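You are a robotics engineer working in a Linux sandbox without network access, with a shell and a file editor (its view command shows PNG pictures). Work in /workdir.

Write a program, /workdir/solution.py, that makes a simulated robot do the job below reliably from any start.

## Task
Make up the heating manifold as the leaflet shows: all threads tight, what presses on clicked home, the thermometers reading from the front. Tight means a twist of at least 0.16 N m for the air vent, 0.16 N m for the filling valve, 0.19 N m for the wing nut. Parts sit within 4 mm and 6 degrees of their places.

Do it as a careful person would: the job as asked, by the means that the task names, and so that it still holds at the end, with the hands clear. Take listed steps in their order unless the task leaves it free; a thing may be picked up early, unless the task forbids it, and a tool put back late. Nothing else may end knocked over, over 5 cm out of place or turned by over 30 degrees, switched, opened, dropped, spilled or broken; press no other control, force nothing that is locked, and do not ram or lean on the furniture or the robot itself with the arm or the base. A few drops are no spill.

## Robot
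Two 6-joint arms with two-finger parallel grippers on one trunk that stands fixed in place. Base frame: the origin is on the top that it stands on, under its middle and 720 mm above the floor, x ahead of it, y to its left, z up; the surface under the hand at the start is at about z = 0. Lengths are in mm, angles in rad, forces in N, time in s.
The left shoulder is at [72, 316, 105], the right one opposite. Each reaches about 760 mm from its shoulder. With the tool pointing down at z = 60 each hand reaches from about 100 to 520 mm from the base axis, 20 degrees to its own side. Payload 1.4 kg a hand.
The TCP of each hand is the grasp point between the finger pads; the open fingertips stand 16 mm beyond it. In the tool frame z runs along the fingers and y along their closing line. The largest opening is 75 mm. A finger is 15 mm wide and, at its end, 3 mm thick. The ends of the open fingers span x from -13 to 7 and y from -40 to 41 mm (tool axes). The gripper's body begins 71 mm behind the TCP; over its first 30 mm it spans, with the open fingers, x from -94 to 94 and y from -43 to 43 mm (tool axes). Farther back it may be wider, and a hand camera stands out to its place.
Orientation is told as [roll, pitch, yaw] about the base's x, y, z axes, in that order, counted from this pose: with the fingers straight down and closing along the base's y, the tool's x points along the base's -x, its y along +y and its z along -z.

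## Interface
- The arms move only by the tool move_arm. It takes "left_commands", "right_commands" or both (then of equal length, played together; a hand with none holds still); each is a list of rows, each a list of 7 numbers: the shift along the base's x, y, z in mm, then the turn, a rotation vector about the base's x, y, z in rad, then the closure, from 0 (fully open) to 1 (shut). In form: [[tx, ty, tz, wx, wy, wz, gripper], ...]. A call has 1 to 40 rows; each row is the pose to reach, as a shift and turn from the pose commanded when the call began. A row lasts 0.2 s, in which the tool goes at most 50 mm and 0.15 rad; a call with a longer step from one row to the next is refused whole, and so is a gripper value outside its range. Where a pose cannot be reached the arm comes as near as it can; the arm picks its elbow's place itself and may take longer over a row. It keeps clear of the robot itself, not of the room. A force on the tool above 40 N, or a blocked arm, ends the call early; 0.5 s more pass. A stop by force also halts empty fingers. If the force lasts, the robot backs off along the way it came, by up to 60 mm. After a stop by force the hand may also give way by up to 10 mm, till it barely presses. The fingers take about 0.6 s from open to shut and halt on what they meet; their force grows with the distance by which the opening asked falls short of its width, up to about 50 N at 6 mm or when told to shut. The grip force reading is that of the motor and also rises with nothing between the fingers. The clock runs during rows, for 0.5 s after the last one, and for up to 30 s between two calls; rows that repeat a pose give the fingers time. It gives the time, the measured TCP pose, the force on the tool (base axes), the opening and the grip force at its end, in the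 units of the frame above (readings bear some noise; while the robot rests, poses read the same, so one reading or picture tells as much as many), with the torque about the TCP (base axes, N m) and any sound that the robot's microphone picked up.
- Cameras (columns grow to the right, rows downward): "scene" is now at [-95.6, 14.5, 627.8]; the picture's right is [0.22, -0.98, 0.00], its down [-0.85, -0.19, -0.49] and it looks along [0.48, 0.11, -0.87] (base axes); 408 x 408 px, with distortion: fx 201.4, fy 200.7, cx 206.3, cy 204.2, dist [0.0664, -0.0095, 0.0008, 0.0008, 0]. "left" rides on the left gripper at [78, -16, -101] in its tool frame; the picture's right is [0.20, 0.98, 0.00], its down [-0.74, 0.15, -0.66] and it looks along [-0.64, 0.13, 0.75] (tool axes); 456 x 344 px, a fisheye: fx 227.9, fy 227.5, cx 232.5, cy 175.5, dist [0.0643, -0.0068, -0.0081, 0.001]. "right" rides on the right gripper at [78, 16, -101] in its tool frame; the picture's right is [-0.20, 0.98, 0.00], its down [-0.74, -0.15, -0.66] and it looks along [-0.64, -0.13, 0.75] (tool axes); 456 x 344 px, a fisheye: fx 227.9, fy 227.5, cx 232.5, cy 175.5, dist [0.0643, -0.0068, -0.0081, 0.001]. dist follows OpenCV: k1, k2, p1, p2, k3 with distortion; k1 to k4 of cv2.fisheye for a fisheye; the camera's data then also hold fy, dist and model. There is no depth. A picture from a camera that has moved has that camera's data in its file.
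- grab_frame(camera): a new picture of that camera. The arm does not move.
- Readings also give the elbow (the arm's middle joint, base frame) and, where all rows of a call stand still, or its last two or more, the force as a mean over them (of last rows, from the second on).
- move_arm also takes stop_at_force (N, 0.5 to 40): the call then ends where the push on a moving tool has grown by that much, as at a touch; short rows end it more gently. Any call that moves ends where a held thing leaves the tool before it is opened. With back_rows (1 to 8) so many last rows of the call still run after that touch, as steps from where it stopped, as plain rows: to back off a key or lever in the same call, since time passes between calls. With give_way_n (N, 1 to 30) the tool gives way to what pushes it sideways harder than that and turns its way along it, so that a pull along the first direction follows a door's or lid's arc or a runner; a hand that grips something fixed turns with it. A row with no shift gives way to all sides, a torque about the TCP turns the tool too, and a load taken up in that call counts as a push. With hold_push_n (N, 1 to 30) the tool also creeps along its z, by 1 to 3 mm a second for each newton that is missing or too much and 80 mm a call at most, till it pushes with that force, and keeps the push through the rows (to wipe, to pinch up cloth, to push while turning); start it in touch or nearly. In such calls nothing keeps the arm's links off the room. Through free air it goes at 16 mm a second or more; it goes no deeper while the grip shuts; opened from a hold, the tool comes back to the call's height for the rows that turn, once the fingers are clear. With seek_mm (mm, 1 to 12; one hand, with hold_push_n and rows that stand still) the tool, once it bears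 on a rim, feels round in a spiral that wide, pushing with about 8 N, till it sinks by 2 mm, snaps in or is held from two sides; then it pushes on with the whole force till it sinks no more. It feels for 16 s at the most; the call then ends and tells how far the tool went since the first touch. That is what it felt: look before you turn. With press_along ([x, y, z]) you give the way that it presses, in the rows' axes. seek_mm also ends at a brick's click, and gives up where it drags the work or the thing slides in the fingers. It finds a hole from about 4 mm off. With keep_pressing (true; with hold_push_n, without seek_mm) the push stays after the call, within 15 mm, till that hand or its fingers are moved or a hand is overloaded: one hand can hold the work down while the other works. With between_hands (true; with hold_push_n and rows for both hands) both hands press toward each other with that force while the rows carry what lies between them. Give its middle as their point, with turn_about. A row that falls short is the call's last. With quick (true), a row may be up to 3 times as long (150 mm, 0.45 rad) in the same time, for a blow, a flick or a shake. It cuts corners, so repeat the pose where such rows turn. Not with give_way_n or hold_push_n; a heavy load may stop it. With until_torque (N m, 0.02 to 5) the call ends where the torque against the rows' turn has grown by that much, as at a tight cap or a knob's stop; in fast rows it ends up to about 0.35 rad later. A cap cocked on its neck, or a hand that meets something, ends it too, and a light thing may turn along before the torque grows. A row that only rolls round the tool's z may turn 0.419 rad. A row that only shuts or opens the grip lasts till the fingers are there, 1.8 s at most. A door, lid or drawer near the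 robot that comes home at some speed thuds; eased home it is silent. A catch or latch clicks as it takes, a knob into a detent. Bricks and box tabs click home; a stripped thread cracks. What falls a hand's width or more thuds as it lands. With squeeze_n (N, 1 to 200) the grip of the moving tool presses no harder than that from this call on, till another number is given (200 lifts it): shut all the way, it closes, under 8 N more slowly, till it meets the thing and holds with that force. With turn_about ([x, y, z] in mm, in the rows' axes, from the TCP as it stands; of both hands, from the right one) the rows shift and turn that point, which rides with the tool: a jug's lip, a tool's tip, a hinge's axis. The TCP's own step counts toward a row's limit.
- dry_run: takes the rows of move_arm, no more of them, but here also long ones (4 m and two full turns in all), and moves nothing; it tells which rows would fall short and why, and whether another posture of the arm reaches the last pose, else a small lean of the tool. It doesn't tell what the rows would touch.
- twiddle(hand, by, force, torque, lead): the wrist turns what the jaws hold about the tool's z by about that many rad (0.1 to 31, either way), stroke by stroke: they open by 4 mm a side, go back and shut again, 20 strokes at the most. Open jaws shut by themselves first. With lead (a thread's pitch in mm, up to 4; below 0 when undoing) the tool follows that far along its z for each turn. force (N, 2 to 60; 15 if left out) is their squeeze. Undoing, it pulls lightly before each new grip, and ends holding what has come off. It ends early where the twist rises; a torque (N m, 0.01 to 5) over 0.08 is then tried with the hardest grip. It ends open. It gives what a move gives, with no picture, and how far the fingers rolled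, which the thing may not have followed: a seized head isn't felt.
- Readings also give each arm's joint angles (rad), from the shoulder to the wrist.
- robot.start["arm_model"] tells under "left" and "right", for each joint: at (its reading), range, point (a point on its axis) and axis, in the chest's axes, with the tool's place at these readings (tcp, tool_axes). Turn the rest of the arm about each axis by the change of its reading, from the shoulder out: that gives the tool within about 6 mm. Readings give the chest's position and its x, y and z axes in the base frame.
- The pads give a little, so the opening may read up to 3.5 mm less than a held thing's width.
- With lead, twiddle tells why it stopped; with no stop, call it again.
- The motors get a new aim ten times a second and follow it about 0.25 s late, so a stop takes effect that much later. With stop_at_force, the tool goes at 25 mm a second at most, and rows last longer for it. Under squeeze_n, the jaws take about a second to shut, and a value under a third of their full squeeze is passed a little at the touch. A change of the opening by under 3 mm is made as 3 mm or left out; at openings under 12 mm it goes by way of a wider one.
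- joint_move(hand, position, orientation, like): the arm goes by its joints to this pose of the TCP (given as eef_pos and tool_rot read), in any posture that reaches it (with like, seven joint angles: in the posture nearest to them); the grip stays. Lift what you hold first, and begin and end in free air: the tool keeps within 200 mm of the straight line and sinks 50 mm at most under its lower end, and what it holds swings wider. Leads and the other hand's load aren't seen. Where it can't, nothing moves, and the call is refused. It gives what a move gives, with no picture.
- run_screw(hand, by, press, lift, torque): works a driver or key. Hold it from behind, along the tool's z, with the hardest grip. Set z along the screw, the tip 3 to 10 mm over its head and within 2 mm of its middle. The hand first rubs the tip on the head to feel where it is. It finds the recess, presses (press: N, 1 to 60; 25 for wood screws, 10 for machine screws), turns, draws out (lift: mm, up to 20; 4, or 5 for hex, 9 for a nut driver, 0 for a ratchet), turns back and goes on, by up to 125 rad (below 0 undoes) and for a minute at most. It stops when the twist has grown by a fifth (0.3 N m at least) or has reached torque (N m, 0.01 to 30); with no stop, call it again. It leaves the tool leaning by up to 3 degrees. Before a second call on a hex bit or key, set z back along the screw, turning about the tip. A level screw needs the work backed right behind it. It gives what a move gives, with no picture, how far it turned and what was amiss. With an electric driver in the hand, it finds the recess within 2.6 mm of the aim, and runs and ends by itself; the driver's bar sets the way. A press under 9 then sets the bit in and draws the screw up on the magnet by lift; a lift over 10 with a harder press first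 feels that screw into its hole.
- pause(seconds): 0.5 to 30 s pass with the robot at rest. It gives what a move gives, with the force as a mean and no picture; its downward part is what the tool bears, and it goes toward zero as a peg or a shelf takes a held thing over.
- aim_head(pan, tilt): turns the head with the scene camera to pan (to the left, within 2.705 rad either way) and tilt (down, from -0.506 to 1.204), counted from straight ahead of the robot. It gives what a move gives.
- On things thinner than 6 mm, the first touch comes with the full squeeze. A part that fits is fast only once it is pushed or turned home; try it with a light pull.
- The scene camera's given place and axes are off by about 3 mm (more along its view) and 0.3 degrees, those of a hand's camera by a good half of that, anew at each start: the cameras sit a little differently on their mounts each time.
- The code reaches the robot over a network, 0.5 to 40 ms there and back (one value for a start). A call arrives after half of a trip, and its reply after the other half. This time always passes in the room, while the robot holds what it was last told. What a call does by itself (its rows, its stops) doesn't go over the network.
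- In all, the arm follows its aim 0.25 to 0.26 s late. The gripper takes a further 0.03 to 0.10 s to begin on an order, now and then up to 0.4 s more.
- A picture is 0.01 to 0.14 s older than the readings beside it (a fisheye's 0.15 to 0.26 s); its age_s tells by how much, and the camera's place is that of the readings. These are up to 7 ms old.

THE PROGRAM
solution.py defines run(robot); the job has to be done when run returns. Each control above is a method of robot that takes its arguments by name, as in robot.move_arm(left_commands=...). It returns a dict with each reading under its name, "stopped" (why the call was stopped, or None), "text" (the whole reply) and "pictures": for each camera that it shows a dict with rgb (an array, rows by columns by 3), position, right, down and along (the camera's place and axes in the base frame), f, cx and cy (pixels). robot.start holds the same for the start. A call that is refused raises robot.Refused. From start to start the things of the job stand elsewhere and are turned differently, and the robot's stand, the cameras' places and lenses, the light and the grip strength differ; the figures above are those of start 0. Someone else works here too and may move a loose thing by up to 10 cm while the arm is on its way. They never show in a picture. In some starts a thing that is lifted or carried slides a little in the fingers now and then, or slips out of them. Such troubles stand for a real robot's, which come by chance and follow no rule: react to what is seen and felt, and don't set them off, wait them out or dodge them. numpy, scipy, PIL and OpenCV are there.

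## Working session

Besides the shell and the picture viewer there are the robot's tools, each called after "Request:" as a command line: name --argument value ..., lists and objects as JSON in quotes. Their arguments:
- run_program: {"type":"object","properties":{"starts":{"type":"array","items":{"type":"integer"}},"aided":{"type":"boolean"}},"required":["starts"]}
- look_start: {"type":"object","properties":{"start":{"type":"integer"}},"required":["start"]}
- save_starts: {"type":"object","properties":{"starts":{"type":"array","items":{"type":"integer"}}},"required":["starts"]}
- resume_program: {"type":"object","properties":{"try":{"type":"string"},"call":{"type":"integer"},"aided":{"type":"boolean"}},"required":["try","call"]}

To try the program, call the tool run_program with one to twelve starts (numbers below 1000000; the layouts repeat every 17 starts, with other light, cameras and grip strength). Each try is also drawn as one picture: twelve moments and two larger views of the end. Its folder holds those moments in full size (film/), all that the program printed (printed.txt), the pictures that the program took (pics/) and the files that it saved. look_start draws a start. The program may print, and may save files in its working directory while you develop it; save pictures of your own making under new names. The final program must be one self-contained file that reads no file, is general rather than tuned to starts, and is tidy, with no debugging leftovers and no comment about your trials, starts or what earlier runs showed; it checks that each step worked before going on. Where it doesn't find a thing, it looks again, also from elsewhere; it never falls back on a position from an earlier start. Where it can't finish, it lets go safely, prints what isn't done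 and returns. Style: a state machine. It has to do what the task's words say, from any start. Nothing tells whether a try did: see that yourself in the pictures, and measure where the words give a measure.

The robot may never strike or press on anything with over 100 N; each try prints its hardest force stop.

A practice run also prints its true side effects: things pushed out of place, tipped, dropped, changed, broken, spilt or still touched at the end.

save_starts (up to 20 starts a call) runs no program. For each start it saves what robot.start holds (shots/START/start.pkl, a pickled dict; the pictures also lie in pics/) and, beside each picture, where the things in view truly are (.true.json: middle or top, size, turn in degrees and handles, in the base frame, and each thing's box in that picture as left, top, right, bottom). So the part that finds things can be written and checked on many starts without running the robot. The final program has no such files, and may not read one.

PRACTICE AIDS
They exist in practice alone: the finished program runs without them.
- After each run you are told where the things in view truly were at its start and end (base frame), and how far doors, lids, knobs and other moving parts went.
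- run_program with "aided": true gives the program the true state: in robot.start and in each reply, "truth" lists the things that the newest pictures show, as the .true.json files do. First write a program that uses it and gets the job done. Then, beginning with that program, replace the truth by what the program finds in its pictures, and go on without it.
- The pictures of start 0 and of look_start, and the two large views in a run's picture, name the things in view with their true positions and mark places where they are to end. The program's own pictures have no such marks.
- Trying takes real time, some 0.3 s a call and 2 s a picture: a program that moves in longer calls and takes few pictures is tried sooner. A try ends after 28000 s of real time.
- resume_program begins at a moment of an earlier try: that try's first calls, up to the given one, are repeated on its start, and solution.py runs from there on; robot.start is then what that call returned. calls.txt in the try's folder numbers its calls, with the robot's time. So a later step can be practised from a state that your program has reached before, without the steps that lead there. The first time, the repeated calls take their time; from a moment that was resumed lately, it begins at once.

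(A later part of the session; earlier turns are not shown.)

```bash
cd /workdir; cat src/k_join.py
```

```text
# -------------------------------------------------------------------------------------- joining parts

STROKE = np.array([spin(EZ, -0.1 * k) for k in range(45)])
STRAINED, TIGHT = 0.36, 0.6


def upright(T):
    return shift(*T[:3, 3]) @ spin(EZ, heading(T[:3, 0]))


class Joining(Handling):
    """Fitting parts to the manifold."""

    def __init__(self, robot):
        super().__init__(robot)
        self.built = None, None

    def manifold(self):
        """The shape of the plate with all that sits on it."""
        plate, mounted = self.room.plate, self.room.mounted()
        key = [part.pose.tobytes() for part in mounted]
        if key != self.built[0]:
            self.built = key, Shape([solid for body in [plate] + mounted
                                     for solid in moved(body.shape.solids, inverse(plate.pose) @ body.pose)], 4)
        return self.built[1]

    def shift_manifold(self, T):
        """Takes note that the plate lies at T."""
        step = shift(z=-T[2, 3]) @ upright(T) @ inverse(self.room.plate.pose)
        log('   SHIFT', difference(step @ self.room.plate.pose, self.room.plate.pose))
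        for body in [self.room.plate] + self.room.mounted():
            body.pose = step @ body.pose

    def find_manifold(self):
        """Looks with the head's camera whether the plate has been moved."""
        for arm in self.arms:
            self.park(arm)
        covered = any(part.kind.name == 'blue bar' for part in self.room.mounted())
        key = (-BAR_X, 140, BAR_Z + BLOCK_TOP) if covered else (-BAR_X, 60, PLATE_TOP)
        found = self.find_fixture(self.head_sweep(0.0, []), self.manifold(), key, BLUE, [15, 15, 2, 0.005, 0.005, 0.1],
                                  (5, 3, 2, 1.5), 0.55)
        if found is not None and length(difference(found.pose, self.room.plate.pose) / np.repeat([8, 0.04], 3)) > 1:
            self.shift_manifold(found.pose)

    def sight_place(self, picture, place):
        """Where the picture shows this place to be, in the frame of the arm's readings; None if it can't be made out."""
        room, arm = self.room, picture.arm
        hand = picture.hand + ([] if arm.load is None else [(arm.load.shape, inverse(arm.mount) @ arm.held)])
        others = hand + in_camera(picture, [body for body in room.bodies(room.plate) if body.place is None])
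        T = inverse(picture.pose) @ room.plate.pose
        starts = [T] + [T @ shift(*step) for step in np.vstack([np.eye(3), -np.eye(3)]) * 7]
        prior = information([5] * 3 + [0.015] * 3, lever=-T[:3, 3])
        fit = fit_widely(picture, self.manifold(), starts, prior, others, WIDE_SPANS, T, 0.7)
        off = difference(picture.pose @ fit.pose, room.plate.pose)
        log('   manifold sup', fit.support, 'n', fit.count, 'off', off)
        if fit.support < 0.45 or fit.count < 60:
            return None
        if fit.support > 0.6 and fit.count > 150 and (length(off[:2]) > 6 or abs(off[5]) > 0.025):
            self.shift_manifold(picture.pose @ fit.pose)
        if place.base is None:
            return picture.pose @ fit.pose @ place.local
        bar = place.base.part
        T = fit.pose @ inverse(room.plate.pose) @ bar.pose
        around = hand + [(body.shape, T @ inverse(bar.pose) @ body.pose) for body in room.bodies(bar)]
        prior = information([1.5, 1.5, 0.4, 0.002, 0.01, 0.006], T[:3, :3])
        fit = fit_edges(picture, bar.shape, T, prior, around, spans=(4, 2.5, 2))
        log('   base sup', fit.support, 'n', fit.count, 'off', difference(inverse(T) @ fit.pose, np.eye(4)))
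        return picture.pose @ (fit.pose if fit.support > 0.5 else T) @ place.local

    def sight_seat(self, arm, place, doubting=False):
        """Takes a picture and measures the load and its seat in it."""
        picture = arm.look()
        self.measure_hold(arm, picture, doubting)
        seen = self.sight_place(picture, place)
        if seen is None and place.seen is None:
            raise Unseen('the manifold cannot be made out')
        place.seen = place.seen if seen is None else seen @ place.turn
        log('   SEEN', difference(arm.tool() @ arm.held, place.seen), 'view', heading(picture.pose[:3, 2]) - heading(self.room.plate.pose[:3, 0]))

    @staticmethod
    def above(arm, place):
        """How far the load is above its seat."""
        return (arm.tool() @ arm.held - place.seen)[2, 3]

    def entered(self, arm, place):
        """Looks whether the load has gone onto its seat, rather than resting on the rim."""
        self.sight_seat(arm, place)
        aside = length((arm.tool() @ arm.held - place.seen)[:2, 3])
        return aside < 5 and self.above(arm, place) < (4.5 if place.kind.joint == 'lay' else place.kind.entry - 2.5)

    def put_on(self, arm, place):
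        """Brings the load over its seat and lowers it on, feeling for the way where it lands on the rim."""
        kind, place.seen = place.kind, None
        place.turn = kind.turns[self.carry(arm, place.pose(self.room.plate) @ kind.turns, True, kind.entry + 22)]
        slack = np.array([0.5, 0.5, 2, 0.025, 0.025, 0.5 if len(kind.turns) > 2 else 0.012 if kind.dial else 0.008])

        def over_rim(aside=(0, 0)):
            return shift(*aside, kind.entry - 1) @ place.seen @ inverse(arm.held)

        def lower():
            foot = arm.held[:3, 3]
            if kind.entry < 10 or arm.lower(place.seen[2, 3] + kind.entry - 9, foot) < 4:
                arm.lower(place.seen[2, 3] - 2, foot)
            log('  lowered', difference(arm.tool() @ arm.held, place.seen), 'F', arm.push)

        self.sight_seat(arm, place)
        arm.approach(over_rim(), arm.held[:3, 3], slack, 9)
        for attempt in range(6):
            aside = 1.2 * (attempt > 1) * np.array([cos(2.4 * attempt), sin(2.4 * attempt)])
            for look in range(3):
                self.sight_seat(arm, place, attempt > 0 and look == 0)
                start = arm.correction(over_rim(aside), arm.held[:3, 3], slack)[1]
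                miss = arm.steer(over_rim(aside), arm.held[:3, 3], slack)
                log('  steered', miss, 'from', start)
                if length(miss[:2]) < 1.2 and length(start[:2]) < 4:
                    break
            arm.heard = ''
            lower()
            if self.entered(arm, place):
                return
            miss = (place.seen - arm.tool() @ arm.held)[:2, 3]
            if length(miss) < 5:
                arm.scrub(arm.held[:3, 3], 2.0 + 0.3 * attempt, 0.015 * (len(kind.turns) < 3 and not kind.dial), heading(miss))
                lower()
                if self.entered(arm, place):
                    return
            arm.rise(max(kind.entry + 9 - self.above(arm, place), 6))
            arm.anchor()
        raise Trouble(f'the {kind.name} does not go onto its place')

    def press_home(self, arm, place):
        """Presses the load till it snaps; says whether it is home."""
        for most in (28, 32, 35):
            if arm.snapped():
                break
            arm.bear_down(arm.held[:3, 3], most)
            if not self.entered(arm, place) and not arm.snapped():
                place.part.place = place.part = None
                raise Trouble(f'the {place.kind.name} sits on the rim')
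        return arm.snapped()

    def strokes(self, arm, T, grips):
        """For a part at T and each grasp: the postures of a clockwise stroke, and how many of them can be reached."""
        q = arm.joints((T @ STROKE)[None] @ grips[:, None])
        smooth = np.abs(np.diff(q, axis=1, prepend=q[:, :1])).max(2) < 0.4
        return q, np.cumprod((leeway(q) > 0.06) & (q[..., 2] > 0.5) & smooth, 1).sum(1)

    def clear_part(self, arm, part, q, opening):
        """How many of these postures, from the first on, leave the hand clear of all but the part."""
        return int(np.cumprod(self.room.clearance(arm, q, opening, part) > 1.5).sum())

    def stroke(self, arm, T, push, pace):
        """Turns the load, which stands at T, clockwise as far as the wrist goes, pace at a time, or till it is tight.

        Gives the angle, and whether it has come tight.
        """
        grip = inverse(T) @ arm.tool()
        (q,), (count,) = self.strokes(arm, T, grip[None])
        limit, point = 0.1 * (self.clear_part(arm, arm.load, q[:count], arm.width) - 1), apply(inverse(grip), 10 * EZ)
        angle, strained, rec = 0.0, 0, []
        while angle < limit and strained < 4 and not (strained > 1 and arm.twist > TIGHT):
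            end = min(limit, angle + (0.04 if strained else pace))
            tools = np.array([T @ spin(EZ, -a) @ grip for a in np.linspace(angle, end, math.ceil((end - angle) / 0.11) + 1)])
            q = arm.joints(tools)
            ways = np.tanh(np.diff(q, axis=0) / (0.04 * (end - angle) / (len(q) - 1)))
            arm.send([arm.aim_for(p, way) + arm.lead(p, -push * EZ, point) for p, way in zip(q[1:], ways)], rest=1)
            angle, lag = end, difference(arm.tool(), tools[-1])[5]
            strained = strained + 1 if arm.twist > STRAINED or lag > 0.06 else 0
            rec.append('%d/%d' % (lag * 1000, arm.twist * 100))
        log('   stroke', angle, 'of', limit, 'lag/M', ' '.join(rec), 'w', arm.width, arm.heard)
        tight = strained > 3 or strained > 1 and arm.twist > TIGHT
        arm.send([arm.aim_for(arm.q, 0)], rest=2)
        return angle, tight

    def wind_back(self, arm, T):
        """Lets go of the load, which stands at T, turns the hand back and takes hold of it again."""
        part, kind, old = arm.load, arm.load.kind, inverse(T) @ arm.tool()
        usable = np.nonzero(~kind.loose & (kind.grasps[:, 2, 2] < -0.85))[0]
        grips, opening = kind.grasps[usable], min(kind.size[:2].max() + 24, OPEN)
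        q, count = self.strokes(arm, T, grips)
        merit = (np.minimum(count, 38) - 30 * (1 + grips[:, 2, 2]) - 8 * np.ptp(q[:, :25, :3], axis=1).sum(1)
                 - 14 * (kind.widths[usable] < kind.widths[0]) - 50 * (count < 5))
        for k in np.argsort(-merit)[:12]:
            back = (heading(grips[k][:3, 1]) - heading(old[:3, 1]) + 0.8) % (2 * pi) - 0.8
            rest = difference(spin(EZ, -back) @ grips[k], old)
            path = arm.joints(np.array([shift(z=min(8, 60 * t)) @ T @ spin(EZ, t * back) @ nudged(old, t * rest)
                                        for t in np.linspace(0, 1, 14)[1:]]))
            if leeway(path).min() > 0 and self.clear_part(arm, part, np.r_[path, q[k, :1]], opening) > len(path):
                break
        else:
            raise Trouble(f'there is no room to turn the {kind.name}')
        arm.load, part.pose = None, T
        arm.grip(opening)
        arm.follow(path)
        arm.anchor()
        arm.steer(T @ grips[k], PAD, GRASP_SLACK, 4)
        arm.lower(apply(T @ grips[k], PAD)[2], PAD)
        arm.grip(0)
        log('   regrip back %.2f tilt %.2f' % (back, math.acos(-grips[k][2, 2])), difference(arm.tool(), T @ grips[k]), 'w', arm.width)
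        if abs(arm.width - kind.widths[usable[k]] + 1) > 5:
            raise Trouble(f'the fingers did not close on the {kind.name} as they should')
        arm.load, arm.held = part, inverse(arm.tool()) @ T

    def screw_home(self, arm, place):
        """Turns the load, stroke by stroke, till it is tight; says whether it is."""
        def standing():
            T = upright(arm.tool() @ arm.held)
            return shift(*(place.seen - T)[:2, 3]) @ T

        total, low = 0.0, 0.0
        for number in range(40):
            height = self.above(arm, place)
            pace = 0.7 if height > 4 and number else 0.3 if place.kind.round else 0.2
            angle, tight = self.stroke(arm, standing(), 6 if number < 2 else 2, pace)
            self.sight_seat(arm, place)
            if number == 0 and self.above(arm, place) > place.kind.entry - 2.5:
                place.part.place = place.part = None
                raise Trouble(f'the {place.kind.name} sits on the rim')
            total, low = total + angle, low + angle * (height < 2)
            log('   turned', total, 'above', self.above(arm, place), 'tight', tight)
            if tight and self.above(arm, place) < 3 or low > 25:
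                return tight
            self.wind_back(arm, standing())
        return False

    def measure_seated(self, part, picture):
        """How a part that has been left on the manifold lies, relative to its place; None if it isn't made out there."""
        room, place = self.room, part.place
        seen = self.sight_place(picture, place)
        seen = inverse(picture.pose) @ (place.seen if seen is None else seen @ place.turn)
        to_camera = seen @ inverse(place.pose(room.plate) @ place.turn)
        others = picture.hand + [(body.shape, to_camera @ body.pose) for body in room.bodies(part)]
        starts = [to_camera @ shift(z=z) @ part.pose for z in (0, 4, place.kind.entry)]
        fit = max((fit_widely(picture, part.shape, [T @ turn for T in starts], information([3, 3, 3, 0.05, 0.05, 0.05]), others,
                              (8, 5, 3, 2, 2)) for turn in part.kind.mix_ups), key=lambda fit: fit.count)
        T = inverse(picture.pose @ seen) @ dial_upright(part, picture, picture.pose @ fit.pose)
        log('   seated', part.kind.name, 'sup', fit.support, 'n', fit.count, 'off', difference(place.turn @ T, place.turn))
        return T if fit.support > 0.4 and fit.count > 10 else None
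```

```bash
cd /workdir/dev; cat lg.sh; W=230 ./lg.sh 017 7 170 205; cd ..; cat src/g_room.py | sed -n 150,311p
```

```text
#!/bin/bash
# lg.sh RUN ST [from to] : compact log
f=$(printf "/workdir/runs/%03d_start%d/log.txt" $1 $2)
awk -v a=${3:-0} -v b=${4:-99999} '/^ *[0-9]+ +[0-9]+ /{n=$2} n>=a && n<=b' $f | grep -v "^  File\|^    [a-z~^]\|^     *[~^]\|^$\|Traceback" | grep -v "! [a-z_]* stops so far[^/]*$" | sed 's/ sd \[.*\] w/ w/; s/  */ /g; s/0\.\([0-9][0-9][0-9]\)/.\1/g' | cut -c1-${W:-170}
        others = picture.hand + in_camera(picture, bodies)
        for rest, (key, colour) in itertools.product(kind.rests, kind.keys):
            span = pi if len(kind.turns) == 2 else 2 * pi
            yaws = np.arange(0, span, min(pi / 12, 12 / kind.size.max()))
            yaws = yaws[:1] if kind.round and rest is kind.rests[0] else yaws
            for T in self.guesses(kind.skin, shift(z=floor) @ rest, key, colour, yaws, wanted, pitch, count):
                part = self.measure(kind, T, others, spans=(7, 4, 2.5, 2) if picture.fisheye else (3, 2, 1.5))
                if part.merit > 0.12:
                    found.append(part)
        return sorted(found, key=lambda part: -part.merit)

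    def measure(self, kind, T, others, spans):
        """The part fitted to the picture from the resting pose T on, with a merit from 0 to 1."""
        picture = self.picture
        roll = 0.2 if abs(T[2, 2]) < 0.5 else 0.01
        along = unit(np.cross(np.cross(EZ, T[:3, 2]), EZ)) if roll > 0.1 else EX
        axes = picture.pose[:3, :3].T @ np.array([along, np.cross(EZ, along), EZ]).T
        T = inverse(picture.pose) @ T
        prior = information([12, 12, 2.0, roll, 0.06 if len(kind.rests) > 2 else 0.015, 0.3], axes, T[:3, :3] @ kind.middle)
        fit = fit_edges(picture, kind.shape, T, prior, others, spans=spans)
        T = kind.levelled(picture.pose @ fit.pose)
        spot = T[None, :3, 3] * (1, 1, 0)
        share = self.scores(kind.skin, shift(*-spot[0]) @ T, spot)[1][0]
        for patch in kind.patches:
            share *= 0.15 + 0.85 * ramp(self.scores(patch, shift(*-spot[0]) @ T, spot)[1][0], -0.7, -0.1)
        if CHROME in kind.shape.colour:
            share *= (ramp(share, 0.1, 0.55) * ramp(fit.bare, 0.2, 0.7) * min(1.0, fit.count / 36)) ** 2
        part = Body(kind.shape, T, kind, fit.support ** 2 * math.sqrt(max(share, 0)) * min(1.0, fit.count / 18))
        part.picture, part.fit = picture, fit
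        return part


def colour_share(picture, kind, T, others):
    """How well what shows of a part at T (camera axes) suits its colours, and how much of it shows."""
    point, normal, colour, _ = kind.skin
    p = apply(T, point)
    front, uv = np.maximum(-(unit(p) * (normal @ T[:3, :3].T)).sum(1), 0) * (colour != ANY), picture.pixels(p)
    shown = front * picture.inside(uv) * (first_hit([(kind.shape, T)] + others, unit(p))[0] > np.linalg.norm(p, axis=1) - 1.5)
    return shown @ picture.suit(uv, colour) / (shown.sum() + 1e-6), shown.sum() / front.sum()


def dial_heading(picture, T):
    """The pose of a thermometer, turned so that its x axis points to the top of the dial, and how clear that is."""
    r, a = np.meshgrid(np.arange(2, 16.1, 0.5), np.radians(np.arange(360)), indexing='ij')
    x, y = r * np.cos(a), r * np.sin(a)
    p = apply(inverse(picture.pose) @ T, np.stack([x, y, 0 * x + DIAL_TOP], -1))
    seen = first_hit(picture.hand, unit(p.reshape(-1, 3)))[0].reshape(r.shape) > np.linalg.norm(p, axis=-1)
    uv = picture.pixels(p)
    light = picture.colour_at(uv).min(-1)
    ink = np.clip(1 - light / np.median(light, 1, keepdims=True), 0, 0.5) * seen
    ticks = (r > 12.5) * (np.abs(wrap(a)) < 2.3) * np.exp(-(r * wrap(a, pi / 6)) ** 2)
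    text = np.exp(-((x + 9) / 3.3) ** 4 - (y / 4.8) ** 4)
    needle = (r < 10.5) * np.exp(-(r * wrap(a - 1.49)) ** 2)
    marks = (2 * ticks + 0.5 * text + needle) * np.sqrt(r)
    marks, ink = (v - v.mean(1, keepdims=True) for v in (marks, ink * np.sqrt(r)))
    match = np.fft.irfft((np.fft.rfft(ink) * np.fft.rfft(marks).conj()).sum(0)) / (length(ink) * length(marks) + 1e-9)
    return T @ spin(EZ, np.radians(np.argmax(match))), float(match.max()) * (picture.inside(uv).mean() > 0.97)


class Room:
    """The plate, the leaflet, the parts and the two arms, and how much room they leave.

    phantoms are parts that were thought to be seen but were not there on a closer look.
    """

    def __init__(self, arms):
        self.arms, self.parts, self.phantoms = arms, [], []
        self.plate = self.leaflet = None

    def bodies(self, without=None):
        carried = [arm.load for arm in self.arms]
        return [body for body in [self.plate, self.leaflet] + self.parts
                if body is not None and body is not without and body not in carried]

    def gap(self, points, without=None, reach=45.0, bench=True):
        """Distance of points from the bench and what stands on it."""
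        gap = np.minimum(points[:, 2], reach) if bench else np.full(len(points), reach)
        for body in self.bodies(without):
            radius = length(body.shape.high - body.shape.low) / 2 + reach
            centre = apply(body.pose, (body.shape.high + body.shape.low) / 2)
            near = np.nonzero(((points - centre) ** 2).sum(1) < radius ** 2)[0]
            if len(near):
                gap[near] = np.minimum(gap[near], body.shape.distance(apply(inverse(body.pose), points[near]), reach))
        return gap

    def robot_gap(self, arm, points, centres):
        """Distance of points (n, m, 3) from the head's post, the arm's own base and upper arm, and the other arm."""
        shoulder, elbow = centres[:, None, 0], centres[:, None, 1]
        limbs = [(*HEAD_POST, 48), (shoulder, elbow, 32), (shoulder, shoulder + EZ, 54)]
        for other in self.arms:
            limbs.append((arm_base(other.hand) * (1, 1, 0), arm_base(other.hand) * (1, 1, 0.75), 60 if other is arm else 50))
            if other is not arm:
                T, chain = other.tool(PARKED, links=True)
                chain = [*chain, T[:3, 3]]
                limbs += [(a, b, r) for a, b, r in zip(chain, chain[1:], (70, 55, 45, 125))]
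        return np.min([segment_distance(points, a, b) - r for a, b, r in limbs], 0)

    def clearance(self, arm, q, opening, without=None, load=None, tips=0.0):
        """For each posture in q, the least gap between the arm, with its load (points, tool axes), and all else.

        tips is allowed in addition between the fingers and the bench top.
        """
        if not len(q):
            return np.zeros(0)
        T, centres = arm.tool(q, links=True)
        balls = hand_balls(arm.hand, round(opening))
        if load is not None:
            balls = np.vstack([balls, np.c_[load, np.zeros(len(load))]])
        points, radius = apply(T, balls[:, :3]), balls[:, 3]
        own = (self.robot_gap(arm, points, centres) - radius).min(1)
        t = np.array([0.3, 0.6, 1.0])[:, None]
        links = np.concatenate([centres[:, 1:2] + t * (centres[:, 2:3] - centres[:, 1:2]), centres[:, 3:]], 1)
        own = np.minimum(own, (segment_distance(links, *HEAD_POST) - 85).min(1))
        points, radius = np.concatenate([points, links], 1), np.r_[radius, np.full(4, 36.0)]
        gap = self.gap(points.reshape(-1, 3), without, 55.0).reshape(len(q), -1)
        gap = np.where((gap == points[..., 2]) & (radius == 0), gap + tips, gap)
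        return np.minimum(own, (gap - radius).min(1))

    def on_bench(self, p):
        """Which points lie where a loose part could be, within the arms' reach and before the leaflet."""
        flat = p[:, :2]
        reach = np.min([np.linalg.norm(flat - arm_base(hand)[:2], axis=1) for hand in SIDE], 0)
        ok = (reach < 730) & (reach > 60) & (flat[:, 0] > 40) & (np.abs(flat[:, 1]) < 720)
        if self.leaflet is not None:
            local = apply(inverse(self.leaflet.pose), p)
            ok &= (local[:, 0] < 0) | (np.abs(local[:, 1]) > 211)
        return ok & (np.linalg.norm(flat, axis=1) > 60)

    def from_bars(self, p):
        """How far points lie outside the patch of bench that the two bars cover in the end."""
        local = apply(inverse(self.plate.pose), p)[..., :2] - (0, 9)
        return np.linalg.norm(np.maximum(np.abs(local) - (76, 191), 0), axis=-1)

    def floor(self, p):
        return PLATE_TOP * (self.plate.shape.distance(apply(inverse(self.plate.pose), p * (1, 1, 0))[None])[0] < 0.5)

    def loose(self, kind=None):
        return [part for part in self.parts if part.place is None and kind in (None, part.kind)]

    def mounted(self):
        return [part for part in self.bodies() if part.place is not None]

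    def doubted(self, part):
        return any(other.kind is part.kind and length(other.middle - part.middle) < 30 for other in self.phantoms)

    def add(self, found):
        """Takes in newly seen parts; of two that claim the same room, the more convincing one stays."""
        for part in found:
            part.merit *= 0.4 if self.doubted(part) else 1
            rivals = [other for other in self.parts if other.overlaps(part) or part.overlaps(other)]
            twin = next((other for other in rivals if other.kind is part.kind and other.rest is part.rest), part)
            part.views = twin.views
            if part.merit > 0.6 and part.kind.size.max() < 120 and all(view is not part.picture for view, _ in part.views):
                part.views.append((part.picture, apply(part.fit.pose, part.kind.middle)))
            if all(other.place is None and other.merit < part.merit for other in rivals):
                self.parts = [other for other in self.parts if other not in rivals] + [part]

    def keep_best(self):
        """Forgets unconvincing parts of each kind of which too many were seen."""
        ranked = sorted(self.parts, key=lambda part: (part.place is None, -part.merit))
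        self.parts = [part for kind in KINDS.values() for rank, part in enumerate(p for p in ranked if p.kind is kind)
                      if rank < kind.count or part.merit > 0.4]
```

```bash
cd /workdir/dev; W=200 ./lg.sh 17 7 165 205; cd ..; sed -n 1,150p src/g_room.py
```

```text
 325 166 hold clamp sup .915 first .915 n 92.9 moved [0.4 0.1 0.2|.002 -.004 .007] w 19.1
 325 166 STATE set_down
 327 170 hold clamp sup .925 first .925 n 98.7 moved [.107 -0.01 -.132 .002 .004 .001] w 19.1
 333 173 set down clamp miss [1.2 1.4 0.0|.008 -.004 .005] above 3.36 F 2.28 lean 0
 336 176 remeasure clamp q .957 first .957 hidden False n 129 moved [-1.1 -0.4 -0.3|.001 .002 .005]
 336 176 remeasure actuator q .901 first .901 hidden False n 80.4 moved [0.2 -0.8 -0.6|-.000 -.002 -.009]
 336 176 remeasure clamp q .897 first .897 hidden False n 89.6 moved [0.5 0.5 -0.2|-.005 -.001 .010]
 336 176 STATE clear
 336 176 CLEAR actuator [344 -252 20.3] 11.2
 336 176 STATE pick
 341 180 remeasure blue bar q .596 first .596 hidden True n 100 moved [-3.4 -0.5 -0.9|-.025 -.004 -3.141]
 341 180 remeasure actuator q .967 first .967 hidden False n 99.7 moved [-0.1 1.6 1.4|.003 .011 .016]
 341 180 remeasure actuator q .936 first .936 hidden False n 95.6 moved [1.3 1.3 0.3|-.001 .001 -.005]
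 344 182 remeasure actuator q .916 first .916 hidden False n 106 moved [0.9 -0.2 -0.9|-.001 .001 .004]
 362 191 grip actuator above 25.3 off [-6.1 -2.8 24.5|.048 .037 .025] width 0 of 40 loose False
 365 193 TROUBLE the fingers did not close on the actuator as they should
 365 193 STATE recover
 365 193 STATE clear
 365 193 CLEAR actuator [346 -251 19.6] 11.1
 365 193 STATE pick
 368 197 remeasure blue bar q .931 first .931 hidden True n 77.4 moved [3.6 0.2 0.8|.002 -.006 -.001]
 368 197 remeasure actuator q .973 first .973 hidden False n 107 moved [-0.5 0.6 -0.3|.003 .012 -.001]
 368 197 remeasure actuator q .955 first .955 hidden False n 111 moved [-12.3 9.7 1.8|-.008 .012 .048]
 368 197 TROUBLE the actuator lies otherwise than thought
 368 197 STATE recover
 368 197 STATE clear
 368 197 CLEAR actuator [333 -241 21.1] 10.9
 368 197 STATE pick
 371 201 remeasure blue bar q .939 first .939 hidden True n 146 moved [-0.1 -1.9 1.5|-.008 -.005 -.002]
 371 201 remeasure actuator q .985 first .985 hidden False n 102 moved [-0.1 -0.6 0.5|.001 .005 -.003]
 371 201 remeasure actuator q .964 first .964 hidden False n 118 moved [-0.1 -0.5 0.1|-.004 .006 -.006]
 373 203 remeasure actuator q .916 first .916 hidden False n 122 moved [0.6 -0.3 0.1|-.001 .002 .002]
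 377 205 grip actuator above .984 off [-0.4 0.9 1.0|-.000 .014 -.003] width 38.5 of 40 loose False


# ------------------------------------------------------------------------- what is known of the bench

HEAD_POST = np.array([(0.0, 0.0, 0.0), (-96.0, 14.0, 628.0)])
PARKED = np.array([-1.0, -0.15, 1.25, 1.1, pi / 2, 0.0])


class Body:
    """A thing on the bench. A part has a kind, and a place once it sits on the manifold.

    picture and fit tell how it was first seen, failures lists the hands and tool poses that didn't get hold of it,
    and dial_read says whether a thermometer's heading is known.
    """

    def __init__(self, shape, T, kind=None, merit=0.0):
        self.shape, self.pose, self.kind, self.merit = shape, T, kind, merit
        self.place = self.picture = self.fit = None
        self.views, self.failures, self.dial_read = [], [], False

    @property
    def middle(self):
        return apply(self.pose, self.kind.middle)

    @property
    def rest(self):
        return min(self.kind.rests, key=lambda rest: abs(math.acos(rest[2, 2]) - angle_between(self.pose[:3, 2], EZ)))

    def overlaps(self, other):
        points = apply(inverse(self.pose) @ other.pose, other.kind.skin[0])
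        return (self.shape.distance(points, 5.0) < 3).mean() > 0.22 or length(self.middle - other.middle) < 18

    def settled(self, eye, floor=0.0):
        """Its pose, levelled and slid along the line of sight from eye till it rests at the height floor."""
        axis = 0 if self.rest is self.kind.rests[0] else 2
        rest, ray = shift(z=floor) @ self.rest, self.middle - eye
        middle = apply(rest, self.kind.middle)
        yaw = heading(self.pose[:3, axis]) - heading(rest[:3, axis])
        return shift(*(eye + ray * (middle[2] - eye[2]) / ray[2])) @ spin(EZ, yaw) @ shift(*-middle) @ rest


class Place:
    """Where a part of this kind goes, in this step of the leaflet: on the plate, or on the bar that has the place base.

    turn is the way round that the part is put, seen its seat as last seen, in the frame of an arm's readings.
    """

    def __init__(self, step, name, base, x, y, z, label=None):
        self.step, self.kind, self.base, self.local, self.label = step, KINDS[name], base, shift(x, y, z), label or name
        self.part, self.turn, self.seen = None, np.eye(4), None
        self.fast, self.done, self.tries = False, False, 0

    def pose(self, plate):
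        if self.base is None:
            return plate.pose @ self.local
        return (self.base.part.pose if self.base.done else self.base.pose(plate)) @ self.local


def leaflet_places():
    """The places of all parts, in the leaflet's order."""
    red, blue = Place(3, 'red bar', None, BAR_X, 0, BAR_Z), Place(3, 'blue bar', None, -BAR_X, 0, BAR_Z)
    places = [Place(2, 'control unit', None, UNIT_X, 0, PLATE_TOP), red, blue]
    for step, name, z in ((4, 'clamp', CLAMP_Z), (5, 'wing nut', CLAMP_Z + CLAMP_TOP)):
        places += [Place(step, name, None, 0, -side * STUD_Y, z, f'{hand} {name}') for hand, side in SIDE.items()]
    for step, name, bar in ((6, 'flow meter', red), (7, 'actuator', blue)):
        places += [Place(step, name, bar, 0, y, BAR_TOP, f'{name} {k + 1}') for k, y in enumerate(CIRCUITS)]
    ends = ((8, 'red thermometer', red, 1), (8, 'blue thermometer', blue, 1), (9, 'filling valve', blue, -1), (9, 'air vent', red, -1))
    return places + [Place(step, name, bar, 0, side * END_Y, BLOCK_TOP) for step, name, bar, side in ends]


def in_camera(picture, bodies):
    return [(body.shape, inverse(picture.pose) @ body.pose) for body in bodies]


def segment_distance(p, a, b):
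    t = np.clip(((p - a) * (b - a)).sum(-1) / ((b - a) ** 2).sum(-1), 0, 1)
    return np.linalg.norm(p - a - t[..., None] * (b - a), axis=-1)


class Sweep:
    """A picture made ready for searching: a grid of rays, and which of them none of the bodies accounts for.

    Without bodies it only serves to measure.
    """

    def __init__(self, picture, bodies):
        self.picture, self.pitch = picture, 3 if picture.fisheye else 1
        self.uv = np.stack(np.meshgrid(*[np.arange(0, n, self.pitch) for n in picture.size]), -1)
        self.open = picture.inside(self.uv)
        if bodies is not None:
            self.rays = picture.rays(self.uv.reshape(-1, 2))
            self.hide(picture.hand + in_camera(picture, bodies))

    def hide(self, bodies):
        index = np.nonzero(self.open.ravel())[0]
        self.open.ravel()[index[first_hit(bodies, self.rays[index])[1] >= 0]] = False

    def shows(self, uv):
        x, y = (np.clip(np.rint(uv[..., k] / self.pitch).astype(int), 0, self.open.shape[1 - k] - 1) for k in (0, 1))
        return self.open[y, x]

    def spots(self, colour, height, wanted, pitch):
        """Places on the bench where a point at this height would show in this colour."""
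        picture = self.picture
        rays = self.rays[(self.open & (picture.suit(self.uv, colour) > 0.45)).ravel()] @ picture.pose[:3, :3].T
        rays = rays[rays[:, 2] < -0.35]
        p = picture.pose[:3, 3] + rays * (height - picture.pose[2, 3]) / rays[:, 2:]
        return np.unique(np.rint(p[wanted(p)] * (1, 1, 0) / pitch), axis=0) * pitch

    def scores(self, skin, T, spots):
        """For a shape at T above each spot: the area that shows in the right colours, and its share of all."""
        picture, (point, normal, colour, area) = self.picture, skin
        point, normal, camera = apply(T, point), normal @ T[:3, :3].T, inverse(picture.pose)
        facing = unit(picture.pose[:3, 3] - spots) @ normal.T
        centre = apply(camera, spots).astype(np.float32)[:, None]
        uv, rim = (picture.pixels(centre + (p @ camera[:3, :3].T).astype(np.float32)) for p in (point, point + 5 * normal))
        front = np.maximum(facing, 0) * (colour != ANY)
        right = (front * self.shows(uv) * (2 * picture.suit(uv, colour) - 1)).sum(1)
        spill = ((np.abs(facing) < 0.3) * self.shows(rim) * picture.suit(rim, colour)).sum(1)
        return (right - 0.5 * spill) * area, right / (front.sum(1) + 1e-6)

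    def guesses(self, skin, rest, key, colour, yaws, wanted, pitch=5.0, count=6, apart=20.0):
        """The likeliest poses of a shape that rests in this way, by colour alone; two headings for each place."""
        key = apply(rest, key)
        spots = self.spots(colour, key[2], wanted, pitch)
        if not len(spots):
            return []
        turns = [spin(EZ, yaw) @ shift(-key[0], -key[1]) @ rest for yaw in yaws]
        if len(spots) > 60 and len(turns) > 1:
            rough = [column[::4] for column in skin[:3]] + [skin[3]]
            best = np.max([self.scores(rough, T, spots)[0] for T in turns], 0)
            spots = spots[np.argsort(-best)[:max(60, 25 * count)]]
        score, share = np.array([self.scores(skin, T, spots) for T in turns]).transpose(1, 0, 2)
        found = []
        for _ in range(count):
            turn, spot = np.unravel_index(np.argmax(score), score.shape)
            if score[turn, spot] <= 0:
                break
            near = np.linalg.norm(spots - spots[spot], axis=1) < apart
            other = np.where(np.outer(np.abs(wrap(yaws - yaws[turn])) > 1, near), score, -np.inf)
            pairs = [(turn, spot), np.unravel_index(np.argmax(other), score.shape)]
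            pairs = pairs[:1 + (other.max() > 0.5 * score[turn, spot])]
            found += [shift(*spots[s]) @ turns[t] for t, s in pairs if share[t, s] > 0.12]
            score[:, near] = -np.inf
        return found

    def parts(self, kind, wanted, bodies, count=6, floor=0.0, pitch=5.0):
        """Parts of this kind that the picture may show, the most convincing first."""
        picture, found = self.picture, []
        others = picture.hand + in_camera(picture, bodies)
```

```bash
cd /workdir/dev; cat sh.py | head -40; timeout 200 python3 sh.py 17 7 180 182 197 201; W=200 ./lg.sh 17 7 | grep -n "blue bar\|SURVEYED" | head -20; cat ../src/c_parts.py | sed -n 1,222p | grep -n "mix_ups" 
```

```text
"""python3 dev/sh.py RUN ST n1 n2 ... : logged hand pictures with the model drawn in (suffix r = raw)"""
from pv import *
r,st=sys.argv[1],int(sys.argv[2]);P={p['n']:p for p in pics(r,st)};ims=[];lab=[]
S=float(os.environ.get('S',1))
for a in sys.argv[3:]:
    p=P[int(a.rstrip('r'))]
    im=up(picture(p).rgb.astype(np.uint8),S)[::-1,::-1] if a.endswith('r') else shown(p,s=S)
    ims.append(im);lab.append(a)
sheet(ims,int(os.environ.get('C',3)),labels=lab)
6: 277 154 SURVEYED bar(191,205)0.41 bar(247,-249)0.41 unit(584,302)0.78 clamp(416,-339)0.95 clamp(502,-398)0.88 actua(343,-252)0.98 actua(148,-494)0.95 actua(358,-340)0.93 actua(335,-536)0.82 therm(518
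26: 341 180 remeasure blue bar q .596 first .596 hidden True n 100 moved [-3.4 -0.5 -0.9|-.025 -.004 -3.141]
36: 368 197 remeasure blue bar q .931 first .931 hidden True n 77.4 moved [3.6 0.2 0.8|.002 -.006 -.001]
44: 371 201 remeasure blue bar q .939 first .939 hidden True n 146 moved [-0.1 -1.9 1.5|-.008 -.005 -.002]
113: 537 321 PLAN blue bar [248 -251 27.3] merit .939 right cost 0.54 final True tilt .384
115: 549 327 remeasure blue bar q .522 first .522 hidden False n 232 moved [0.4 -0.1 0.4|.002 -.009 .000]
116: 553 329 remeasure blue bar q .468 first .468 hidden False n 222 moved [0.6 0.4 0.0|-.001 .002 -.001]
117: 560 333 grip blue bar above -.133 off [0.3 0.5 -0.2|.089 -.010 -.029] width 36.7 of 36 loose False
118: 563 335 hold blue bar sup 0.69 first 0.69 n 173 moved [0.7 -0.6 1.1|.023 .001 -.007] w 36
120: 566 339 hold blue bar sup .689 first .689 n 177 moved [-.178 -.152 -.096 .005 -.002 -.003] w 36
123: 569 341 hold blue bar sup .677 first .677 n 173 moved [.019 -0.06 -0.02 .002 0 -.001] w 36
128: 576 346 hold blue bar sup .723 first .723 n 182 moved [-.038 .088 .043 -.004 -0 .001] w 36
134: 580 349 seated blue bar sup .746 n 193 off [-0.9 -0.9 0.7|-.003 .009 .002]
135: 580 349 DONE blue bar
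105:        self.mix_ups = [np.eye(4)] + [spin(EZ, pi)] * (turns == 1 and not self.round)
```

View /workdir/v/a.png

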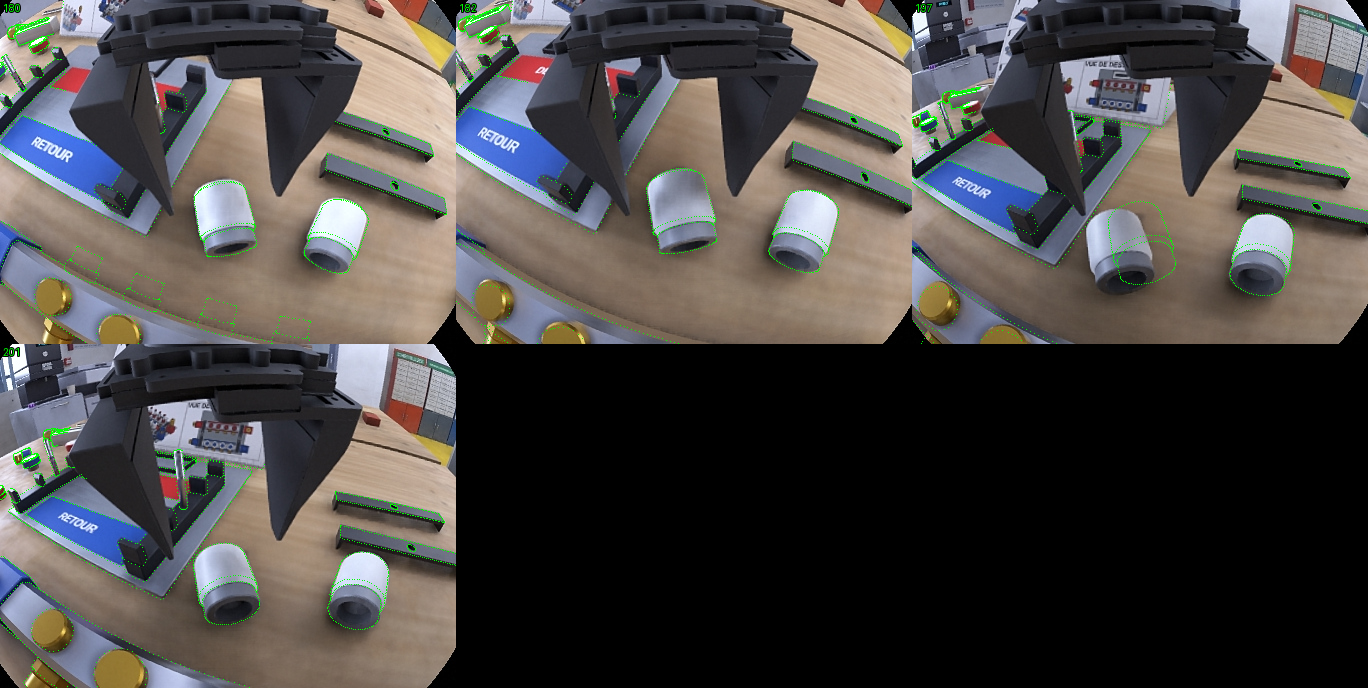

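```bash
cd /workdir/dev; timeout 100 python3 jq.py 17 7 181 192; cat jq.py | head -30
```

```text
181 r 11 q [ 0.242  0.472  1.599  1.292  1.622 -0.292] dq [ -3  64  -4 -25  -6   0] p [ 346.7 -251.    51. ] F [-3 -3 10] w 61.9
183 r 6 q [ 0.243  0.469  1.6    1.29   1.625 -0.292] dq [ 1 -3  0 -1  3  0] p [ 347.1 -251.    51.7] F [-1  0  1] w 62.3
184 r 6 q [ 0.243  0.469  1.599  1.29   1.622 -0.291] dq [ 0  0  0 -1 -3  1] p [ 347.2 -250.5   51.7] F [-1  0  1] w 62.3
185 r 6 q [ 0.241  0.468  1.6    1.287  1.624 -0.293] dq [-3 -1  1 -3  2 -2] p [ 347.8 -251.5   51.6] F [0 0 1] w 62.3
186 r 6 q [ 0.24   0.467  1.601  1.286  1.622 -0.294] dq [-1 -1  1 -1 -2 -1] p [ 347.9 -251.3   51.5] F [0 0 2] w 62.3
187 r 6 q [ 0.241  0.468  1.6    1.286  1.622 -0.295] dq [ 1  1 -1  0  0 -1] p [ 348.1 -251.    51.5] F [ 0 -1  2] w 62.3
188 r 6 q [ 0.242  0.467  1.601  1.283  1.623 -0.293] dq [ 1 -1  2 -3  1  1] p [ 348.3 -250.9   51.4] F [-2 -1  2] w 62.3
189 r 12 q [ 0.239  0.494  1.574  1.32   1.61  -0.306] dq [ -3  27 -28  36 -12 -13] p [ 346.6 -250.6   51.4] F [-2 -3 16] w 61.9
190 r 12 q [ 0.234  0.52   1.541  1.36   1.594 -0.319] dq [ -5  26 -32  40 -17 -12] p [ 345.4 -250.1   52.8] F [-1 -3 18] w 61.9
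191 r 4 q [ 0.245  0.512  1.541  1.39   1.574 -0.326] dq [ 11  -8  -1  31 -20  -7] p [ 338.2 -245.6   58. ] F [1 1 4] w 0.0
192 r 4 q [ 0.247  0.511  1.541  1.386  1.573 -0.327] dq [ 3  0  0 -4 -1 -1] p [ 339.  -244.4   57.6] F [ 1 -1  1] w 62.3
"""jq.py RUN ST from to : joints after each call"""
from pv import *
last={}
for n,k,kw,o in calls(sys.argv[1],int(sys.argv[2])):
    if k!='move_arm' and k!='joint_move': continue
    h=kw.get('hand') or ('left' if 'left_commands' in kw else 'right');T=reported_pose(o,h);q=backward(h,T)
    if int(sys.argv[3])<=n<=int(sys.argv[4]): print(n,h[0],len(kw.get(h+'_commands',[])),'q',q.round(3),'dq',((q-last.get(h,q))*1000).round().astype(int),'p',T[:3,3].round(1),'F',np.round(o[h+'_force']).astype(int),'w',o[h+'_width'])
    last[h]=q
```

```bash
cd /workdir/dev; cat pv.py | head -70; grep -n "def hand_balls" -A22 ../src/*.py | cut -d- -f3- | cut -c1-170; grep -n "def hand_shape" -B2 -A22 ../src/*.py | cut -d- -f3- | cut -c1-170
```

```text
"""helpers to read a run's logged pictures"""
from tk import *
def records(f):
    f=open(f,'rb');out=[]
    while True:
        try: out.append(pickle.load(f))
        except Exception: return out
def rundir(r,st): return f'/workdir/v/f{st}' if r=='f' else f'/workdir/runs/{int(r):03d}_start{st}'
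def pics(r,st): return records(rundir(r,st)+'/pics.pkl')
def calls(r,st): return records(rundir(r,st)+'/calls.pkl')
def picture(rec):
    d=dict(rec['data']);d['rgb']=cv2.imdecode(d['rgb'],1)[...,::-1];p=Picture(d);p.pose=rec['pose'];p.hand=[(hand_shape(round(rec['width'])),inverse(rec['mount']))];return p
PLATE=Shape(plate_solids(),4)
def bodies_of(state,parts=True):
    B=[Body(PLATE,state['plate']),Body(LEAFLET,state['leaflet'])]
    for n,T,m,place,held in state['parts'] if parts else []:
        if not held: b=Body(KINDS[n].shape,T,KINDS[n],m);b.place=place;B.append(b)
    return B
def shown(rec,state=None,s=1,crop=None):
    p=picture(rec);items=in_camera(p,bodies_of(state or rec['state']))
    if rec['load']: items=[(KINDS[rec['load']].shape,inverse(rec['mount'])@rec['held'])]+items
    return overlay(p,items,s,crop,others=p.hand,allv=True)
def job_at(rec,state=None,st=0):
    """a Job in the state logged with this picture, and the picture"""
    L=state or rec['state'];s0=pickle.load(open(f'/workdir/shots/{st%17}/start.pkl','rb'));b=Job(type('R',(),dict(start=s0,Refused=KeyError)));room=b.room
    room.plate=Body(b.plate,L['plate']);room.leaflet=Body(LEAFLET,L['leaflet']);room.parts=[]
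    for a,e in zip(b.arms,L['arms']): a.error,a.mount,a.sense,a.q=e;a.would_pass=lambda p:True
    arm=next(a for a in b.arms if a.hand==rec['hand']);arm.width=rec['width']
    for n,T,m,pl,h in L['parts']:
        p=Body(KINDS[n].shape,T,KINDS[n],m);room.parts.append(p)
        if pl: p.place=next(x for x in b.places if x.label==pl);p.place.part=p;p.place.done=pl!=L['place']
        if h: arm.load,arm.held=p,rec['held']
    b.place=next((x for x in b.places if x.label==L['place']),None)
    pic=picture(rec);pic.arm=arm;pic.q=rec['q'];return b,arm,pic
../src/c_parts.py:185:def hand_balls(hand, opening):
    """Balls (x, y, z, radius in the tool's frame) that stand for the hand in tests of clearance."""
    balls = []
    for s in (-1, 1):
        rings = finger_rings(opening, s)
        for level in (0, 1, 1.4, 1.8, 2.2, 2.6, 3, 3.5, 4):
            k = min(int(level), 3)
            a, b, c, d = rings[k] + (level - k) * (rings[k + 1] - rings[k])
            across = np.linspace(0, 1, 2 if level < 1 else 3 if level < 2 else 4)[:, None]
            balls += [(*p, 0) for p in np.vstack([a + across * (b - a), d + across * (c - d)])]
    balls += [(x, y, -81, r) for x, r in ((-91, 18), (-42, 12), (-2, 12)) for y in (r - 44, 0, 44 - r)]
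    balls += [(-44, 0, z, 32) for z in (-115, -150)]
    lens = CAMERA * (1, SIDE[hand], 1)
    balls += [(*lens, 19)] + [(*(lens + t * ((-14, 0, -125) - lens)), 9) for t in (0.35, 0.65)]
    return np.array(balls)


def bar_kind(name, colour, spigot):
    return Kind(name, 1, bar_solids(colour, spigot), [((0, y, 21), colour) for y in (-157, 157)],
                [((0, 0, 27.5), pi / 2, 36, 8)], 'lay', 1, 18, weight=6.8, margin=3.5)


def thermometer_kind(name, colour):

@functools.lru_cache(None)
../src/c_parts.py:176:def hand_shape(opening):
    solids = [box(-94, 16, -46, 46, -95, -68, HAND, edges=False), barrel(30, -170, -95, HAND, x=-44, edges=False)]
    for s in (-1, 1):
        rings = finger_rings(opening, s)
        solids += [Solid(rings[k], rings[k + 1], HAND, edges=k < 3) for k in range(len(rings) - 1)]
    return Shape(solids)


@functools.lru_cache(None)
def hand_balls(hand, opening):
    """Balls (x, y, z, radius in the tool's frame) that stand for the hand in tests of clearance."""
    balls = []
    for s in (-1, 1):
        rings = finger_rings(opening, s)
        for level in (0, 1, 1.4, 1.8, 2.2, 2.6, 3, 3.5, 4):
            k = min(int(level), 3)
            a, b, c, d = rings[k] + (level - k) * (rings[k + 1] - rings[k])
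            across = np.linspace(0, 1, 2 if level < 1 else 3 if level < 2 else 4)[:, None]
            balls += [(*p, 0) for p in np.vstack([a + across * (b - a), d + across * (c - d)])]
    balls += [(x, y, -81, r) for x, r in ((-91, 18), (-42, 12), (-2, 12)) for y in (r - 44, 0, 44 - r)]
    balls += [(-44, 0, z, 32) for z in (-115, -150)]
    lens = CAMERA * (1, SIDE[hand], 1)
    balls += [(*lens, 19)] + [(*(lens + t * ((-14, 0, -125) - lens)), 9) for t in (0.35, 0.65)]
```

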